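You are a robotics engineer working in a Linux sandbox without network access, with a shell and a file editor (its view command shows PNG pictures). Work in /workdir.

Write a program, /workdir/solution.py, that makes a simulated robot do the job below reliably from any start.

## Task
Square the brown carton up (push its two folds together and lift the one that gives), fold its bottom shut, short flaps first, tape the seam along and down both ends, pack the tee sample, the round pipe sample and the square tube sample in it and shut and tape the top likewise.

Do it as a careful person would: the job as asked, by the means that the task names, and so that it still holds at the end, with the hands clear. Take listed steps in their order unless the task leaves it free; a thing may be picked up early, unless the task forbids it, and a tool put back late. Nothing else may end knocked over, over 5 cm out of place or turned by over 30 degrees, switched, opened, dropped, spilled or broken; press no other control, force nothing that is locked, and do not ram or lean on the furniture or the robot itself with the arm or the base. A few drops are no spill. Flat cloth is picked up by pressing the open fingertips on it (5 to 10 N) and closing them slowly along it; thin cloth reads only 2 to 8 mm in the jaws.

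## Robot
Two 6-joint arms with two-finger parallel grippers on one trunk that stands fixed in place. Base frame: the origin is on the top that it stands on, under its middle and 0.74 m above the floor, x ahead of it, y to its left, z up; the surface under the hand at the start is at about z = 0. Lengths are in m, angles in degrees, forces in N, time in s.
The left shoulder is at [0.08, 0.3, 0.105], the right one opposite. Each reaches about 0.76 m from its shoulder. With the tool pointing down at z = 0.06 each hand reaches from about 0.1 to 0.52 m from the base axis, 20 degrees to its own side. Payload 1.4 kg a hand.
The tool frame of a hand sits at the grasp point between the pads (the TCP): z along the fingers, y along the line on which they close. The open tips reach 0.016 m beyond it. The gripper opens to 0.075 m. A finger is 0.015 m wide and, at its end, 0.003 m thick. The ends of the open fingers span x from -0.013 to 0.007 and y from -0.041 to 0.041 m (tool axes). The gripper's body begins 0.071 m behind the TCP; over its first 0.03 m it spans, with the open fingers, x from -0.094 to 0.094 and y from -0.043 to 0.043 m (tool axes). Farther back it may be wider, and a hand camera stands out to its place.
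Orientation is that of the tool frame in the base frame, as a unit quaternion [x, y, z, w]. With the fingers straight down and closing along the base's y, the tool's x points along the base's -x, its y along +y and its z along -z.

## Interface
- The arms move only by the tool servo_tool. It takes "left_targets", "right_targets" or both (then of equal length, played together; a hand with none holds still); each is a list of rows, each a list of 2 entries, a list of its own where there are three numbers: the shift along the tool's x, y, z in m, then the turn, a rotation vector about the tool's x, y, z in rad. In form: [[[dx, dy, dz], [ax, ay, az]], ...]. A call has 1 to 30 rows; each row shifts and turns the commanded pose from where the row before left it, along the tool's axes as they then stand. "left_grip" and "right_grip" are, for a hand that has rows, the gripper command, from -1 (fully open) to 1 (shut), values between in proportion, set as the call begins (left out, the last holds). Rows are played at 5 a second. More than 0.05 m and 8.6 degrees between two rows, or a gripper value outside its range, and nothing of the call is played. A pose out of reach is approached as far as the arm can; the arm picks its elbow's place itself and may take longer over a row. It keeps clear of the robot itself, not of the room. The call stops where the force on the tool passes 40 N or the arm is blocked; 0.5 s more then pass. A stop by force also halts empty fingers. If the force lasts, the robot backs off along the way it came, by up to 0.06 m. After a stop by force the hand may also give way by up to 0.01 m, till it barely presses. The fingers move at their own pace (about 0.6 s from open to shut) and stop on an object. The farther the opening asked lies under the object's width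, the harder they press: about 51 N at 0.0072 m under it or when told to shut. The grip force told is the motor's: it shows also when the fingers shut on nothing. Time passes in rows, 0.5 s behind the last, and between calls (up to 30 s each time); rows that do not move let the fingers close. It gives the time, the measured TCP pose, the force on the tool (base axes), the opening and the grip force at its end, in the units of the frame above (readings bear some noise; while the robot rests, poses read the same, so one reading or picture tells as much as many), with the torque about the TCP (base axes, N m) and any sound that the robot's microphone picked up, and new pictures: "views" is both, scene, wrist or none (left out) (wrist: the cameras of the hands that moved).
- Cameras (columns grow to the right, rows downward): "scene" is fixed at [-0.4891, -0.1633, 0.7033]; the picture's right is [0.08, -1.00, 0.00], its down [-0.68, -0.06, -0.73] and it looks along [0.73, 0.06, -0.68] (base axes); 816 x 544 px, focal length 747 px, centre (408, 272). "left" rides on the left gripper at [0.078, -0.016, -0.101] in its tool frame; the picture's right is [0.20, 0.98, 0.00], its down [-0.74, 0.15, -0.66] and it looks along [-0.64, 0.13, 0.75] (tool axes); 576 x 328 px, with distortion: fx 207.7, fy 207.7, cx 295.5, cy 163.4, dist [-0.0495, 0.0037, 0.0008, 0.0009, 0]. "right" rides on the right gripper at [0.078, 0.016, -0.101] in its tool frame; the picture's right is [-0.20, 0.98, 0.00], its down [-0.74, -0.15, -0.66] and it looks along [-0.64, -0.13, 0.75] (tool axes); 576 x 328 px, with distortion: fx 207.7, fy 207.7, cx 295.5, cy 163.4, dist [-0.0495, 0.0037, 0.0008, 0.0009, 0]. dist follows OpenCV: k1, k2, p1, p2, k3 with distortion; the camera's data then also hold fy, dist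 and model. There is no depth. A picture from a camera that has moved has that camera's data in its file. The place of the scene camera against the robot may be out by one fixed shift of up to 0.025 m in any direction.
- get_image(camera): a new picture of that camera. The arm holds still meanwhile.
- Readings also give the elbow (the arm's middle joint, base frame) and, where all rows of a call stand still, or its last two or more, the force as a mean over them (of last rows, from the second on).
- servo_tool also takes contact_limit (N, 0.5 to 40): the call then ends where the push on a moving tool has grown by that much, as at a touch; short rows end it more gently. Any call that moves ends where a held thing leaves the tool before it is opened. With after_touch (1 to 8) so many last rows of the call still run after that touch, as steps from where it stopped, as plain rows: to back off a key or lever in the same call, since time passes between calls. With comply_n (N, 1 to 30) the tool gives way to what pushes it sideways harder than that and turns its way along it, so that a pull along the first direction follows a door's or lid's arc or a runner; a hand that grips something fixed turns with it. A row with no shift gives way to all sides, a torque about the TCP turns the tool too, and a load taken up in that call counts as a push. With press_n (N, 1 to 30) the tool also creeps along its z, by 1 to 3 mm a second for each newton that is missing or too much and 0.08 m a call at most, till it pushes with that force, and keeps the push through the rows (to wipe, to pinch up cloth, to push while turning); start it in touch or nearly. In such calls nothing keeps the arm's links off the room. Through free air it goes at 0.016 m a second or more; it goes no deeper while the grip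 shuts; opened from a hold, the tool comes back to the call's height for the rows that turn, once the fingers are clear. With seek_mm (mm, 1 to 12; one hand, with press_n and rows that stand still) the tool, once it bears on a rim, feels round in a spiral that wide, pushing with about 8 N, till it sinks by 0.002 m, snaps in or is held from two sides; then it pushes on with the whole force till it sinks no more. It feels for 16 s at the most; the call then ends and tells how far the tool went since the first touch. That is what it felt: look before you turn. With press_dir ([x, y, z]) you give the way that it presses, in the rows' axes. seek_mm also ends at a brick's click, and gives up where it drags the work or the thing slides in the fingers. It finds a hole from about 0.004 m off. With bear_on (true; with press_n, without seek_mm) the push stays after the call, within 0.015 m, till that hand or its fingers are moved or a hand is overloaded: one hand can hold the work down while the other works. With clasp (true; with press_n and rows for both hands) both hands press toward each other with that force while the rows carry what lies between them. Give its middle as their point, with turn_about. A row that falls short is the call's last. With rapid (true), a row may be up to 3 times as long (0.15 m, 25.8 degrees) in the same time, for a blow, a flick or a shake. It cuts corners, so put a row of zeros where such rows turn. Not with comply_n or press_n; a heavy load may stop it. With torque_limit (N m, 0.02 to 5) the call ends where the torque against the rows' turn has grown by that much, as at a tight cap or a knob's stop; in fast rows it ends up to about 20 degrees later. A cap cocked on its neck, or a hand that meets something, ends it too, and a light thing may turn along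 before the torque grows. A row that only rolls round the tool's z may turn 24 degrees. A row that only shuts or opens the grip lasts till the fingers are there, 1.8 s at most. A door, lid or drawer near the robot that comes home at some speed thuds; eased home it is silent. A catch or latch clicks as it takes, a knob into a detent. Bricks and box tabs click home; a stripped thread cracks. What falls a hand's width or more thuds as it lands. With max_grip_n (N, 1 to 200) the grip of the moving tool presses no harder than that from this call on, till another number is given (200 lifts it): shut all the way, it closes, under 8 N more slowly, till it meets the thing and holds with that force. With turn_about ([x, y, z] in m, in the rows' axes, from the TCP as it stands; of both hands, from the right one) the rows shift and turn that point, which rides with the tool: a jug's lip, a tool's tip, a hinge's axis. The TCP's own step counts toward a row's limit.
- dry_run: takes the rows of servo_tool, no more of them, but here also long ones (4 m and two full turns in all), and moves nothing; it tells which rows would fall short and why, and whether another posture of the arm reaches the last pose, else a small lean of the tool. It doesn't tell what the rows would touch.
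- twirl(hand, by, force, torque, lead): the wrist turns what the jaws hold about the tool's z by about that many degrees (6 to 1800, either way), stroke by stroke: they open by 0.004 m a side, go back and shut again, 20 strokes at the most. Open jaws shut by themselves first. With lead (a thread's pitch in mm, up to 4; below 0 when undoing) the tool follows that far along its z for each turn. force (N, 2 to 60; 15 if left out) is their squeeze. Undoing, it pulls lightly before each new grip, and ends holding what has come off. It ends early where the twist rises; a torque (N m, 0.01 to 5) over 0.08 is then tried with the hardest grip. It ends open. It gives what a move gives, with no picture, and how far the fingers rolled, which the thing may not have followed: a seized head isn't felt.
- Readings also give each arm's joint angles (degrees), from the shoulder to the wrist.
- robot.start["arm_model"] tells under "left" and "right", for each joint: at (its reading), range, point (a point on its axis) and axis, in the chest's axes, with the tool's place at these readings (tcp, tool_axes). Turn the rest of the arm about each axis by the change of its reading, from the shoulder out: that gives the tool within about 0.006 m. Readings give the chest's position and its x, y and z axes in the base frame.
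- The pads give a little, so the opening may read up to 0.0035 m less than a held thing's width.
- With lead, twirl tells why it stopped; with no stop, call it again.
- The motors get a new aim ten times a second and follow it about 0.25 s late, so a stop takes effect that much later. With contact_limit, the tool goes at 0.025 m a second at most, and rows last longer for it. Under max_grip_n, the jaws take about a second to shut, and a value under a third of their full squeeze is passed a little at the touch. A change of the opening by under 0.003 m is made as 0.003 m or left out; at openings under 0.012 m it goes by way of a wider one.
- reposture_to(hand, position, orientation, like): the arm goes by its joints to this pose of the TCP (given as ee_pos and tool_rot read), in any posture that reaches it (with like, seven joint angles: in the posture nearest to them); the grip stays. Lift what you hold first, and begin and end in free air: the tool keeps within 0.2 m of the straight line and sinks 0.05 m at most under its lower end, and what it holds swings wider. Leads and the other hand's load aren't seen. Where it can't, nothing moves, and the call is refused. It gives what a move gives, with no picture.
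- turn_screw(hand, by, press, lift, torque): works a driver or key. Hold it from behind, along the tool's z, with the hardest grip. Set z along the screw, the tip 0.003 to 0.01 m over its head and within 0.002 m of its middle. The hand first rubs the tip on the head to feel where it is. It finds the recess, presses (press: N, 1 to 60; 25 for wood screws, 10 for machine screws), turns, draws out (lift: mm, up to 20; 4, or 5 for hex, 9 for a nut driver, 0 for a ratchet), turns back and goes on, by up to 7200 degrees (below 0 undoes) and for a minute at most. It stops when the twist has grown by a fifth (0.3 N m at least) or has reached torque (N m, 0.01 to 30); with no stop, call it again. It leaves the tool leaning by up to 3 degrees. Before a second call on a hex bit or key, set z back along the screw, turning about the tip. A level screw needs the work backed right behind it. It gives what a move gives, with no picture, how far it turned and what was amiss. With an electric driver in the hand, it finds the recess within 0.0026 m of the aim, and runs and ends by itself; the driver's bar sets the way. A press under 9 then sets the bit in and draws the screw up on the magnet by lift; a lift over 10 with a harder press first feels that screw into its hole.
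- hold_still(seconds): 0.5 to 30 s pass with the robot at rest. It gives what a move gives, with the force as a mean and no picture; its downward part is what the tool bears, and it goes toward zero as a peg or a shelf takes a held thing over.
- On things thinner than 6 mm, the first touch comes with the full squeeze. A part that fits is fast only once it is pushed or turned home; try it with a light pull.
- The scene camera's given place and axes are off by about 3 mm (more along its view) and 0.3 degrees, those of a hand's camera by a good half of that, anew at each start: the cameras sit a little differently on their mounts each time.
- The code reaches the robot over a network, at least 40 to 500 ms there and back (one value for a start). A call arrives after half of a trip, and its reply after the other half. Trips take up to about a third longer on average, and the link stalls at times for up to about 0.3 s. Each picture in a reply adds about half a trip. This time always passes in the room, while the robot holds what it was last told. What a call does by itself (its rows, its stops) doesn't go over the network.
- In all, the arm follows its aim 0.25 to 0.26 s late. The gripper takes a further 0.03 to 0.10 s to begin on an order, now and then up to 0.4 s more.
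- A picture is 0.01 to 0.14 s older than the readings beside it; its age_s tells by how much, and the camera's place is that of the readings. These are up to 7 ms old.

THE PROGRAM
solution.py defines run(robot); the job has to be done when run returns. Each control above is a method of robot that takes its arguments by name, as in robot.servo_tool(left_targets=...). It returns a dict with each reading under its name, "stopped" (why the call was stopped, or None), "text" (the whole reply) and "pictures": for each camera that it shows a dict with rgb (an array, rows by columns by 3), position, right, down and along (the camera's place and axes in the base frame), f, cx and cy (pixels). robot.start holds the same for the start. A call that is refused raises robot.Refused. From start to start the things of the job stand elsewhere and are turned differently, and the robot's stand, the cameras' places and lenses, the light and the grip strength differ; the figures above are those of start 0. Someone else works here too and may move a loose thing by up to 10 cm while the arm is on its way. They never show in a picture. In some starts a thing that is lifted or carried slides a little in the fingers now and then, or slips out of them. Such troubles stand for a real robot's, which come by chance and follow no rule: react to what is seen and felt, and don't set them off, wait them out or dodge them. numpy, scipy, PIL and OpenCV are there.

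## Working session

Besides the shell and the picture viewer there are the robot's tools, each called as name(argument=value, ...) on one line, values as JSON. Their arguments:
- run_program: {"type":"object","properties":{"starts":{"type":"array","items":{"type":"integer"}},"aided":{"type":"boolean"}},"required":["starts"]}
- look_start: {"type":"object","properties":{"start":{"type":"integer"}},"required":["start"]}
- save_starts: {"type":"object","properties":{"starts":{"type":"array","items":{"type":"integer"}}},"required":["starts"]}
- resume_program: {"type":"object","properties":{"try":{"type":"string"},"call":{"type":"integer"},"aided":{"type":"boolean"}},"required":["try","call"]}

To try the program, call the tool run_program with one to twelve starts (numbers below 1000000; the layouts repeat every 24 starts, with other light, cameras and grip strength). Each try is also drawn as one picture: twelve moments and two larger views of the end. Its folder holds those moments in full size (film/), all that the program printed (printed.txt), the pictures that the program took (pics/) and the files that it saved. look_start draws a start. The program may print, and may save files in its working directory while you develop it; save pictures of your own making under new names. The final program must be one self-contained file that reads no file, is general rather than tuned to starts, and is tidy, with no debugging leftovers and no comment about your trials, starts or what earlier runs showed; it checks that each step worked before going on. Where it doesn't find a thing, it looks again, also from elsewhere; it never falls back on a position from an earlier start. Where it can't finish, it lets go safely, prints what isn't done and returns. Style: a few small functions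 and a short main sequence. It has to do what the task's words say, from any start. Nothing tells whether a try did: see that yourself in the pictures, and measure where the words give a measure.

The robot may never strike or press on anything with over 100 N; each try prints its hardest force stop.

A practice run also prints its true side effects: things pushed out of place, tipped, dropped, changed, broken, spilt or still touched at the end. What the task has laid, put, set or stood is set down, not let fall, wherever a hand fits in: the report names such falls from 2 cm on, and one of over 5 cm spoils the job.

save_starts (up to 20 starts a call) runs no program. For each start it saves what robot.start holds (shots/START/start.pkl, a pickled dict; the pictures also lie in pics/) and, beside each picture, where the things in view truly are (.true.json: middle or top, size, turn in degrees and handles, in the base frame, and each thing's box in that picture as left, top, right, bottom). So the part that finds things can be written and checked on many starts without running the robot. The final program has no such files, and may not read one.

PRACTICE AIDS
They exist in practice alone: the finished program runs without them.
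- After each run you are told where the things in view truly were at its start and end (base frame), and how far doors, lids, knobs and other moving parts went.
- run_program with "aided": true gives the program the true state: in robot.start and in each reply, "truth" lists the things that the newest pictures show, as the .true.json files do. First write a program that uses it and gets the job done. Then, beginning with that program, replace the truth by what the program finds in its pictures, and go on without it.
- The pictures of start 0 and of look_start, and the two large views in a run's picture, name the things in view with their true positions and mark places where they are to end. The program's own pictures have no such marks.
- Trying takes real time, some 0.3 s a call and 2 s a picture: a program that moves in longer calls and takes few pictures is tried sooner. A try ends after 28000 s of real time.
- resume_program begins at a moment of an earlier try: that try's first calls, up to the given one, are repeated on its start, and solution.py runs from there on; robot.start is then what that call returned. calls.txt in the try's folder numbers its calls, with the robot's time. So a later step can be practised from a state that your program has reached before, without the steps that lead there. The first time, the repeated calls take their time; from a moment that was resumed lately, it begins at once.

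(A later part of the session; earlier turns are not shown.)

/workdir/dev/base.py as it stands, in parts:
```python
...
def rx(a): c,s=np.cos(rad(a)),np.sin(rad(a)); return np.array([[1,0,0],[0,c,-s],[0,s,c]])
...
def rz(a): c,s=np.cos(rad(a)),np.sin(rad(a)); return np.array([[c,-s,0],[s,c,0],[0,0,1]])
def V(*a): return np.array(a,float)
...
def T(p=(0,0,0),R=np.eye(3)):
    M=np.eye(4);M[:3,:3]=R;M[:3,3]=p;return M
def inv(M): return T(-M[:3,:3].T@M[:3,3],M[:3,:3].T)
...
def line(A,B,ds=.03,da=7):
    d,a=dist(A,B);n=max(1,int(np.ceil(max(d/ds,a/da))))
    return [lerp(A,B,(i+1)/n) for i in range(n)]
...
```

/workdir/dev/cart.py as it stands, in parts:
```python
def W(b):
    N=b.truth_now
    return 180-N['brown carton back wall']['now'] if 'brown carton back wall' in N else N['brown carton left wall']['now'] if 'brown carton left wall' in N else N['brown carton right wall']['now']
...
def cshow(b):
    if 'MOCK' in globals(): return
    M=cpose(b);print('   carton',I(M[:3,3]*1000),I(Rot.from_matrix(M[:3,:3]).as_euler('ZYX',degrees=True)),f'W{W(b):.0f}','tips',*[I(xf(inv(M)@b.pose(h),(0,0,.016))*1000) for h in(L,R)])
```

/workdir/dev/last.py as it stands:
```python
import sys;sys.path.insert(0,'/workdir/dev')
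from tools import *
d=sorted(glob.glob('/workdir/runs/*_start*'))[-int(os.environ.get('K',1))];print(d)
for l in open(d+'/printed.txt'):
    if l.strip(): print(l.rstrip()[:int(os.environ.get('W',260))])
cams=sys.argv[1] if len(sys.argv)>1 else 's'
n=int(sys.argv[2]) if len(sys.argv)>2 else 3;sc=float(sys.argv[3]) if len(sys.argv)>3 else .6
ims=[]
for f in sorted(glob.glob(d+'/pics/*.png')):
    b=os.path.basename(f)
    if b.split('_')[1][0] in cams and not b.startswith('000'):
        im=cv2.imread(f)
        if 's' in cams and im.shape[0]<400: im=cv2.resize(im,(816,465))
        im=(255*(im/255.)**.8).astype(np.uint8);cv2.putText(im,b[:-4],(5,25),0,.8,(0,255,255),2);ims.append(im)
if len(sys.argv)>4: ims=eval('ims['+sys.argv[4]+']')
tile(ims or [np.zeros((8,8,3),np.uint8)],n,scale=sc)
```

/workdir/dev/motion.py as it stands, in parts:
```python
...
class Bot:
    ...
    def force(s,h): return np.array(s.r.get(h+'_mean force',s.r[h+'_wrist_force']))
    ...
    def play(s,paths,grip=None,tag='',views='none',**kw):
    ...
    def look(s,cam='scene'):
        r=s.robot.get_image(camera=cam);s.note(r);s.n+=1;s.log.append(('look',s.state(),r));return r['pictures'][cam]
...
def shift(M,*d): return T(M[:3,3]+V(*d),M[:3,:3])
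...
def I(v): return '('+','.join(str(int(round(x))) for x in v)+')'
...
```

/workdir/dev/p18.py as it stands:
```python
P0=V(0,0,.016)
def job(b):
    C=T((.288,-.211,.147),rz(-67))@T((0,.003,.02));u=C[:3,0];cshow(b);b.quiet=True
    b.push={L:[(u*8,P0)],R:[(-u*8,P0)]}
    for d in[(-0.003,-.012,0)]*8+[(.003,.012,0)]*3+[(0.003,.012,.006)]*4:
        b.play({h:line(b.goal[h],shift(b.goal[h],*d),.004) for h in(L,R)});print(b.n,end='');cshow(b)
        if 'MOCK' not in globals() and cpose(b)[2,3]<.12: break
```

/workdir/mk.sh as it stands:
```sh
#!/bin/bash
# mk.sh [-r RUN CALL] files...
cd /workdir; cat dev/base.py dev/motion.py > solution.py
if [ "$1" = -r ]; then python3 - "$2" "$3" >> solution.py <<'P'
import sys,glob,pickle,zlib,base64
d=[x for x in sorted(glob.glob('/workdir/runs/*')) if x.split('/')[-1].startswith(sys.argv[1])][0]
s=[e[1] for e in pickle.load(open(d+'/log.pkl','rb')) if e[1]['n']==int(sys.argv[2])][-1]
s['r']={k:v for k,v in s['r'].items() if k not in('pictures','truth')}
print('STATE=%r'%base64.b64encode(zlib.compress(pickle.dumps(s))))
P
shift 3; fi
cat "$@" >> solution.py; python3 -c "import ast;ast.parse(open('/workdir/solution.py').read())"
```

resume_program(try="035_start12", call=110, aided=true)

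```text
start 12: the program ran to its end; ended at 203 s after 0 calls; force stops 0; side effects: lab carton right is still touched; lab carton left is still touched; picture: runs/041_start12/film.png
truly, at the start (base frame, m): tee sample middle [0.763, -0.298, 0.018], turned 95.0 degrees; brown carton inside top [0.145, -0.155, 0.079], turned -72.0 degrees; round pipe sample middle [0.749, -0.124, 0.019], turned 77.0 degrees; square tube sample middle [0.68, -0.454, 0.015], turned -110.0 degrees; brown carton back top flap middle [0.318, -0.257, 0.011], turned to 0.0 degrees (shut 90.0, open 0.0); brown carton back wall middle [0.233, -0.284, 0.011], turned to 178.0 degrees (shut 90.0, open 0.0); red tape gun middle [0.471, -0.48, 0.029], turned 50.0 degrees; leaflet middle [0.466, 0.017, 0.133], turned -43.0 degrees; brown carton front top flap middle [0.273, -0.114, 0.002], turned to 0.0 degrees (shut 90.0, open 0.0); brown carton back bottom flap middle [0.149, -0.311, 0.011], turned to 0.0 degrees (shut 90.0, open 0.0); brown carton left top flap middle [0.258, -0.082, 0.008], turned to 0.0 degrees (shut 90.0, open 0.0); brown carton left wall middle [0.177, -0.108, 0.008], turned to 2.0 degrees (shut 90.0, open 0.0); brown carton front bottom flap middle [0.103, -0.168, 0.002], turned to 0.0 degrees (shut 90.0, open 0.0); brown carton left bottom flap middle [0.096, -0.133, 0.008], turned to 0.0 degrees (shut 90.0, open 0.0)
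truly, at the end (base frame, m): brown carton middle [0.286, -0.204, 0.07], turned -67.0 degrees; tee sample middle [0.763, -0.298, 0.018], turned 95.0 degrees; round pipe sample middle [0.749, -0.124, 0.019], turned 77.0 degrees; square tube sample middle [0.68, -0.454, 0.015], turned -110.0 degrees; brown carton right wall middle [0.332, -0.314, 0.148], turned to 84.1 degrees (shut 90.0, open 0.0); brown carton left wall middle [0.245, -0.108, 0.147], turned to 84.1 degrees (shut 90.0, open 0.0); brown carton left top flap middle [0.323, -0.076, 0.147], turned to 1.3 degrees (shut 90.0, open 0.0); brown carton right bottom flap middle [0.254, -0.347, 0.147], turned to -0.0 degrees (shut 90.0, open 0.0); brown carton right top flap middle [0.41, -0.281, 0.148], turned to -0.0 degrees (shut 90.0, open 0.0); brown carton left bottom flap middle [0.167, -0.142, 0.146], turned to 1.0 degrees (shut 90.0, open 0.0); brown carton back wall middle [0.291, -0.218, 0.223], turned to 95.9 degrees (shut 90.0, open 0.0); brown carton back bottom flap middle [0.209, -0.253, 0.223], turned to -0.7 degrees (shut 90.0, open 0.0); brown carton back top flap middle [0.372, -0.183, 0.224], turned to 0.0 degrees (shut 90.0, open 0.0); brown carton front top flap middle [0.368, -0.169, 0.071], turned to 0.1 degrees (shut 90.0, open 0.0); brown carton front bottom flap middle [0.205, -0.239, 0.07], turned to 0.1 degrees (shut 90.0, open 0.0); red tape gun middle [0.471, -0.48, 0.029], turned 50.0 degrees
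truly, parts that move: brown carton back top flap turns from 90 (shut) to 0 (open) degrees: 0 at the start, 0 to 0 on the way, 0 at the end; brown carton back wall turns from 90 (shut) to 0 (open) degrees: 178 at the start, 95.9 to 178 on the way, 95.9 at the end; brown carton front top flap turns from 90 (shut) to 0 (open) degrees: 0 at the start, 0 to 0.1 on the way, 0.1 at the end; brown carton back bottom flap turns from 90 (shut) to 0 (open) degrees: 0 at the start, -0.7 to 0 on the way, -0.7 at the end; brown carton left top flap turns from 90 (shut) to 0 (open) degrees: 0 at the start, 0 to 1.3 on the way, 1.3 at the end; brown carton left wall turns from 90 (shut) to 0 (open) degrees: 2 at the start, 2 to 84.1 on the way, 84.1 at the end; brown carton front bottom flap turns from 90 (shut) to 0 (open) degrees: 0 at the start, 0 to 0.1 on the way, 0.1 at the end; brown carton left bottom flap turns from 90 (shut) to 0 (open) degrees: 0 at the start, 0 to 1 on the way, 1 at the end
```

```bash
cd /workdir && W=175 python3 dev/last.py slr 3 .6 1:
```

```text
/workdir/runs/041_start12
   carton (288,-211,147) (-67,0,0) W84 tips (-115,6,27) (124,2,16)
ABORT out of reach right -0.3 [-45.   8. 117.  88. -58.  74.]
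END call 110
```

```bash
cd /workdir && sed -i 's/for d in\[(-0.003,-.012,0)\]\*8+\[(.003,.012,0)\]\*3+\[(0.003,.012,.006)\]\*4:/for d in[(0,0,-.02)]+[(0.003,-.012,-.002)]*9:/' dev/p18.py && ./mk.sh -r 035 110 dev/cart.py dev/p18.py && python3 dev/mock.py 12|cut -c1-150
```

```text
111112113114ABORT out of reach right -0.1 [-49.  19. 111.  88. -55.  69.]
END call 114
```

```bash
cd /workdir && sed -i 's/for d in\[(0,0,-.02)\]+\[(0.003,-.012,-.002)\]\*9:/for d in[(0,0,-.045)]+[(0.001,-.012,0)]*10:/; s/<.12: break/<.09: break/' dev/p18.py && ./mk.sh -r 035 110 dev/cart.py dev/p18.py && python3 dev/mock.py 12|cut -c1-150
```

```text
111112113114115ABORT out of reach right -0.0 [-52.  23. 110.  88. -54.  65.]
END call 115
```

```bash
cd /workdir && cat > dev/p18.py <<'P'
P0=V(0,0,.016)
def job(b):
    C=T((.288,-.211,.147),rz(-67))@T((0,.003,.02));u=C[:3,0];cshow(b);b.quiet=True
    b.push={L:[(u*8,P0)],R:[(-u*8,P0)]}
    b.play({h:line(b.goal[h],shift(b.goal[h],.009,.004,-.03),.004) for h in(L,R)});cshow(b);C=shift(C,.009,.004,-.03)
    for a in(5,5,3,3,3,3,3,3,3,3,3,3,3):
        N=[T((0,0,0),rx(-a*t)) for t in(.25,.5,.75,1)]
        P={L:[shift(C@n@inv(C)@shift(b.goal[L],0,0,-.015),0,0,.015) for n in N],R:[b.goal[R]]}
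        b.play(P,tag=f'turn{a}');print(b.n,a,I(b.force(L)),I(b.force(R)),end='');cshow(b)
        if 'MOCK' not in globals() and W(b)<72: break
P
./mk.sh -r 035 110 dev/cart.py dev/p18.py && python3 dev/mock.py 12|tail -2|cut -c1-150
```

```text
112 5 (-2,5,-6) (0,-4,-5)113 5 (-2,5,-6) (0,-4,-5)114 3 (-2,5,-6) (0,-4,-5)115 3 (-2,5,-6) (0,-4,-5)116 3 (-2,5,-6) (0,-4,-5)117 3 (-2,5,-6) (0,-4,-5)
```

resume_program(try="035_start12", call=110, aided=true)

```text
start 12: the program ran to its end; ended at 210 s after 4 calls; force stops 0; side effects: lab carton right is still touched; lab carton left is still touched; picture: runs/042_start12/film.png
truly, at the start (base frame, m): tee sample middle [0.763, -0.298, 0.018], turned 95.0 degrees; brown carton inside top [0.145, -0.155, 0.079], turned -72.0 degrees; round pipe sample middle [0.749, -0.124, 0.019], turned 77.0 degrees; square tube sample middle [0.68, -0.454, 0.015], turned -110.0 degrees; brown carton back top flap middle [0.318, -0.257, 0.011], turned to 0.0 degrees (shut 90.0, open 0.0); brown carton back wall middle [0.233, -0.284, 0.011], turned to 178.0 degrees (shut 90.0, open 0.0); red tape gun middle [0.471, -0.48, 0.029], turned 50.0 degrees; leaflet middle [0.466, 0.017, 0.133], turned -43.0 degrees; brown carton front top flap middle [0.273, -0.114, 0.002], turned to 0.0 degrees (shut 90.0, open 0.0); brown carton back bottom flap middle [0.149, -0.311, 0.011], turned to 0.0 degrees (shut 90.0, open 0.0); brown carton left top flap middle [0.258, -0.082, 0.008], turned to 0.0 degrees (shut 90.0, open 0.0); brown carton left wall middle [0.177, -0.108, 0.008], turned to 2.0 degrees (shut 90.0, open 0.0); brown carton front bottom flap middle [0.103, -0.168, 0.002], turned to 0.0 degrees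 (shut 90.0, open 0.0); brown carton left bottom flap middle [0.096, -0.133, 0.008], turned to 0.0 degrees (shut 90.0, open 0.0)
truly, at the end (base frame, m): brown carton middle [0.277, -0.193, 0.025], turned -62.0 degrees; tee sample middle [0.763, -0.298, 0.018], turned 95.0 degrees; round pipe sample middle [0.749, -0.124, 0.019], turned 77.0 degrees; square tube sample middle [0.68, -0.454, 0.015], turned -110.0 degrees; brown carton right wall middle [0.335, -0.302, 0.124], turned to 66.1 degrees (shut 90.0, open 0.0); brown carton left wall middle [0.232, -0.11, 0.077], turned to 66.1 degrees (shut 90.0, open 0.0); brown carton right bottom flap middle [0.26, -0.343, 0.123], turned to -0.0 degrees (shut 90.0, open 0.0); brown carton left top flap middle [0.307, -0.07, 0.077], turned to 1.3 degrees (shut 90.0, open 0.0); brown carton right top flap middle [0.41, -0.262, 0.123], turned to -0.0 degrees (shut 90.0, open 0.0); brown carton back wall middle [0.29, -0.219, 0.176], turned to 113.9 degrees (shut 90.0, open 0.0); brown carton left bottom flap middle [0.157, -0.151, 0.077], turned to 1.0 degrees (shut 90.0, open 0.0); brown carton back bottom flap middle [0.212, -0.261, 0.176], turned to -0.6 degrees (shut 90.0, open 0.0); brown carton back top flap middle [0.369, -0.177, 0.176], turned to 0.0 degrees (shut 90.0, open 0.0); brown carton front top flap middle [0.355, -0.151, 0.026], turned to 1.0 degrees (shut 90.0, open 0.0); brown carton front bottom flap middle [0.198, -0.235, 0.025], turned to 0.0 degrees (shut 90.0, open 0.0); red tape gun middle [0.471, -0.48, 0.029], turned 50.0 degrees
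truly, parts that move: brown carton back top flap turns from 90 (shut) to 0 (open) degrees: 0 at the start, 0 to 0 on the way, 0 at the end; brown carton back wall turns from 90 (shut) to 0 (open) degrees: 178 at the start, 92.6 to 178 on the way, 113.9 at the end; brown carton front top flap turns from 90 (shut) to 0 (open) degrees: 0 at the start, 0 to 1 on the way, 1 at the end; brown carton back bottom flap turns from 90 (shut) to 0 (open) degrees: 0 at the start, -0.7 to 0 on the way, -0.6 at the end; brown carton left top flap turns from 90 (shut) to 0 (open) degrees: 0 at the start, 0 to 1.3 on the way, 1.3 at the end; brown carton left wall turns from 90 (shut) to 0 (open) degrees: 2 at the start, 2 to 87.4 on the way, 66.1 at the end; brown carton front bottom flap turns from 90 (shut) to 0 (open) degrees: 0 at the start, 0 to 0.1 on the way, 0 at the end; brown carton left bottom flap turns from 90 (shut) to 0 (open) degrees: 0 at the start, 0 to 1 on the way, 1 at the end
```

```bash
cd /workdir && W=175 python3 dev/last.py slr 3 .6 1:
```

```text
/workdir/runs/042_start12
   carton (288,-211,147) (-67,0,0) W84 tips (-115,6,27) (124,2,16)
   carton (296,-204,124) (-69,1,0) W87 tips (-115,5,26) (123,2,15)
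112 5 (-4,9,-6) (2,-9,2)   carton (294,-203,120) (-69,-1,-5) W85 tips (-113,3,27) (123,2,14)
113 5 (-3,6,-5) (3,-5,2)   carton (288,-204,100) (-65,-11,0) W73 tips (-94,12,66) (126,1,12)
114 3 (-4,6,-5) (2,-6,2)   carton (283,-206,100) (-62,-12,0) W66 tips (-87,15,69) (127,1,11)
END call 114
```

```bash
cd /workdir && cat > dev/p18.py <<'P'
def job(b):
    cshow(b);b.look(R);b.look(L);cshow(b)
P
./mk.sh -r 037 128 dev/cart.py dev/p18.py
```

```text
(no output)
```

resume_program(try="037_start12", call=128, aided=true)

```text
start 12: the program ran to its end; ended at 241 s after 2 calls; force stops 0; side effects: lab carton right is still touched; lab carton left is still touched; picture: runs/043_start12/film.png
truly, at the start (base frame, m): tee sample middle [0.763, -0.298, 0.018], turned 95.0 degrees; brown carton inside top [0.145, -0.155, 0.079], turned -72.0 degrees; round pipe sample middle [0.749, -0.124, 0.019], turned 77.0 degrees; square tube sample middle [0.68, -0.454, 0.015], turned -110.0 degrees; brown carton back top flap middle [0.318, -0.257, 0.011], turned to 0.0 degrees (shut 90.0, open 0.0); brown carton back wall middle [0.233, -0.284, 0.011], turned to 178.0 degrees (shut 90.0, open 0.0); red tape gun middle [0.471, -0.48, 0.029], turned 50.0 degrees; leaflet middle [0.466, 0.017, 0.133], turned -43.0 degrees; brown carton front top flap middle [0.273, -0.114, 0.002], turned to 0.0 degrees (shut 90.0, open 0.0); brown carton back bottom flap middle [0.149, -0.311, 0.011], turned to 0.0 degrees (shut 90.0, open 0.0); brown carton left top flap middle [0.258, -0.082, 0.008], turned to 0.0 degrees (shut 90.0, open 0.0); brown carton left wall middle [0.177, -0.108, 0.008], turned to 2.0 degrees (shut 90.0, open 0.0); brown carton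 front bottom flap middle [0.103, -0.168, 0.002], turned to 0.0 degrees (shut 90.0, open 0.0); brown carton left bottom flap middle [0.096, -0.133, 0.008], turned to 0.0 degrees (shut 90.0, open 0.0)
truly, at the end (base frame, m): brown carton middle [0.268, -0.221, 0.047], turned -63.0 degrees; tee sample middle [0.763, -0.298, 0.018], turned 95.0 degrees; round pipe sample middle [0.749, -0.124, 0.019], turned 77.0 degrees; square tube sample middle [0.68, -0.454, 0.015], turned -110.0 degrees; brown carton right wall middle [0.329, -0.313, 0.146], turned to 77.2 degrees (shut 90.0, open 0.0); brown carton left wall middle [0.23, -0.118, 0.1], turned to 77.2 degrees (shut 90.0, open 0.0); brown carton right bottom flap middle [0.253, -0.348, 0.161], turned to -0.0 degrees (shut 90.0, open 0.0); brown carton right top flap middle [0.405, -0.278, 0.131], turned to -0.0 degrees (shut 90.0, open 0.0); brown carton left top flap middle [0.307, -0.084, 0.085], turned to 1.3 degrees (shut 90.0, open 0.0); brown carton left bottom flap middle [0.155, -0.153, 0.114], turned to 1.0 degrees (shut 90.0, open 0.0); brown carton back wall middle [0.292, -0.21, 0.198], turned to 102.8 degrees (shut 90.0, open 0.0); brown carton back top flap middle [0.371, -0.174, 0.183], turned to 0.0 degrees (shut 90.0, open 0.0); brown carton back bottom flap middle [0.212, -0.246, 0.214], turned to -0.6 degrees (shut 90.0, open 0.0); brown carton front bottom flap middle [0.188, -0.257, 0.062], turned to 0.0 degrees (shut 90.0, open 0.0); red tape gun middle [0.471, -0.48, 0.029], turned 50.0 degrees; leaflet middle [0.475, 0.018, 0.133], turned -45.0 degrees
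truly, parts that move: brown carton back top flap turns from 90 (shut) to 0 (open) degrees: 0 at the start, 0 to 0 on the way, 0 at the end; brown carton back wall turns from 90 (shut) to 0 (open) degrees: 178 at the start, 90.4 to 178 on the way, 102.8 at the end; brown carton front top flap turns from 90 (shut) to 0 (open) degrees: 0 at the start, 0 to 0.1 on the way, 0.1 at the end; brown carton back bottom flap turns from 90 (shut) to 0 (open) degrees: 0 at the start, -0.7 to 0 on the way, -0.6 at the end; brown carton left top flap turns from 90 (shut) to 0 (open) degrees: 0 at the start, 0 to 1.3 on the way, 1.3 at the end; brown carton left wall turns from 90 (shut) to 0 (open) degrees: 2 at the start, 2 to 89.6 on the way, 77.2 at the end; brown carton front bottom flap turns from 90 (shut) to 0 (open) degrees: 0 at the start, 0 to 0.1 on the way, 0 at the end; brown carton left bottom flap turns from 90 (shut) to 0 (open) degrees: 0 at the start, 0 to 1 on the way, 1 at the end
```

```bash
cd /workdir && W=175 python3 dev/last.py lr 2 1.3
```

```text
/workdir/runs/043_start12
   carton (283,-215,144) (-65,-3,-13) W82 tips (-110,1,40) (125,2,13)
   carton (280,-215,129) (-64,-10,-12) W78 tips (-100,2,68) (129,3,12)
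END call 130
```

View /workdir/viz/a.png

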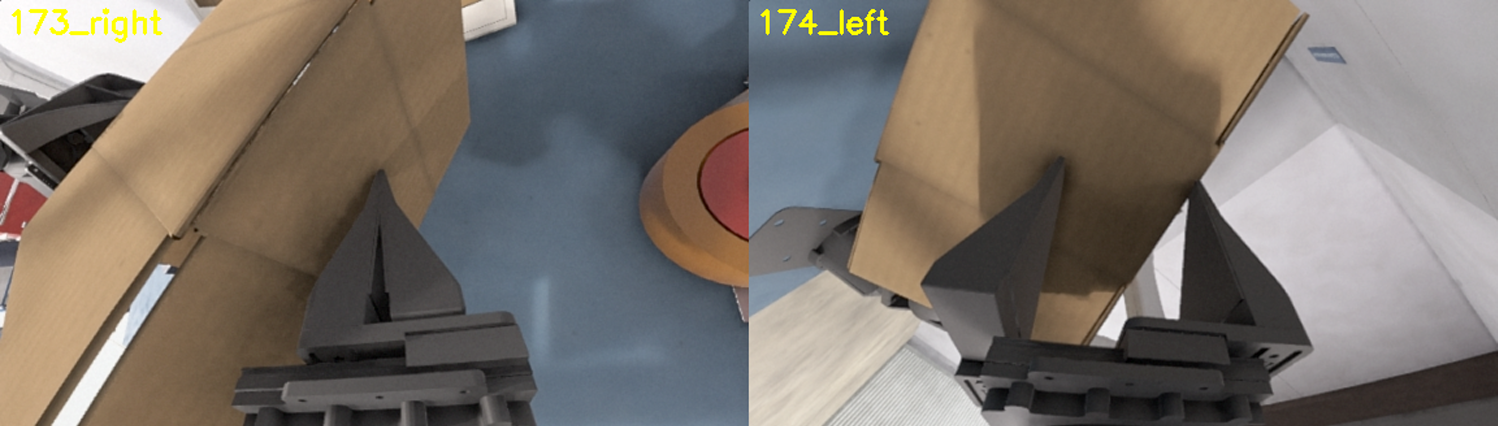

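```bash
cd /workdir; ls; ls dev runs | head -120
```

```text
dev
mk.sh
pics
runs
shots
solution.py
start0
viz
dev:
base.py
cart.py
col.pkl
fitcol.py
fitcol2.py
gun.py
gunplan.py
kin.py
last.py
mock.py
mont.py
motion.py
p1.py
p10.py
p11.py
p12.py
p13.py
p14.py
p15.py
p16.py
p17.py
p18.py
p19.py
p2.py
p3.py
p4.py
p5.py
p6.py
p7.py
p8.py
p9.py
t.py
tools.py

runs:
003_start1
004_start0
005_start0
006_start0
007_start22
008_start22
009_start22
010_start22
011_start22
012_start22
013_start22
014_start22
014_start46
015_start15
016_start15
017_start15
018_start15
019_start15
020_start15
021_start12
022_start12
023_start12
024_start12
025_start12
026_start12
027_start12
028_start12
029_start12
030_start12
031_start12
032_start12
033_start12
034_start12
035_start12
036_start12
037_start12
038_start12
039_start12
040_start12
041_start12
042_start12
043_start12
```

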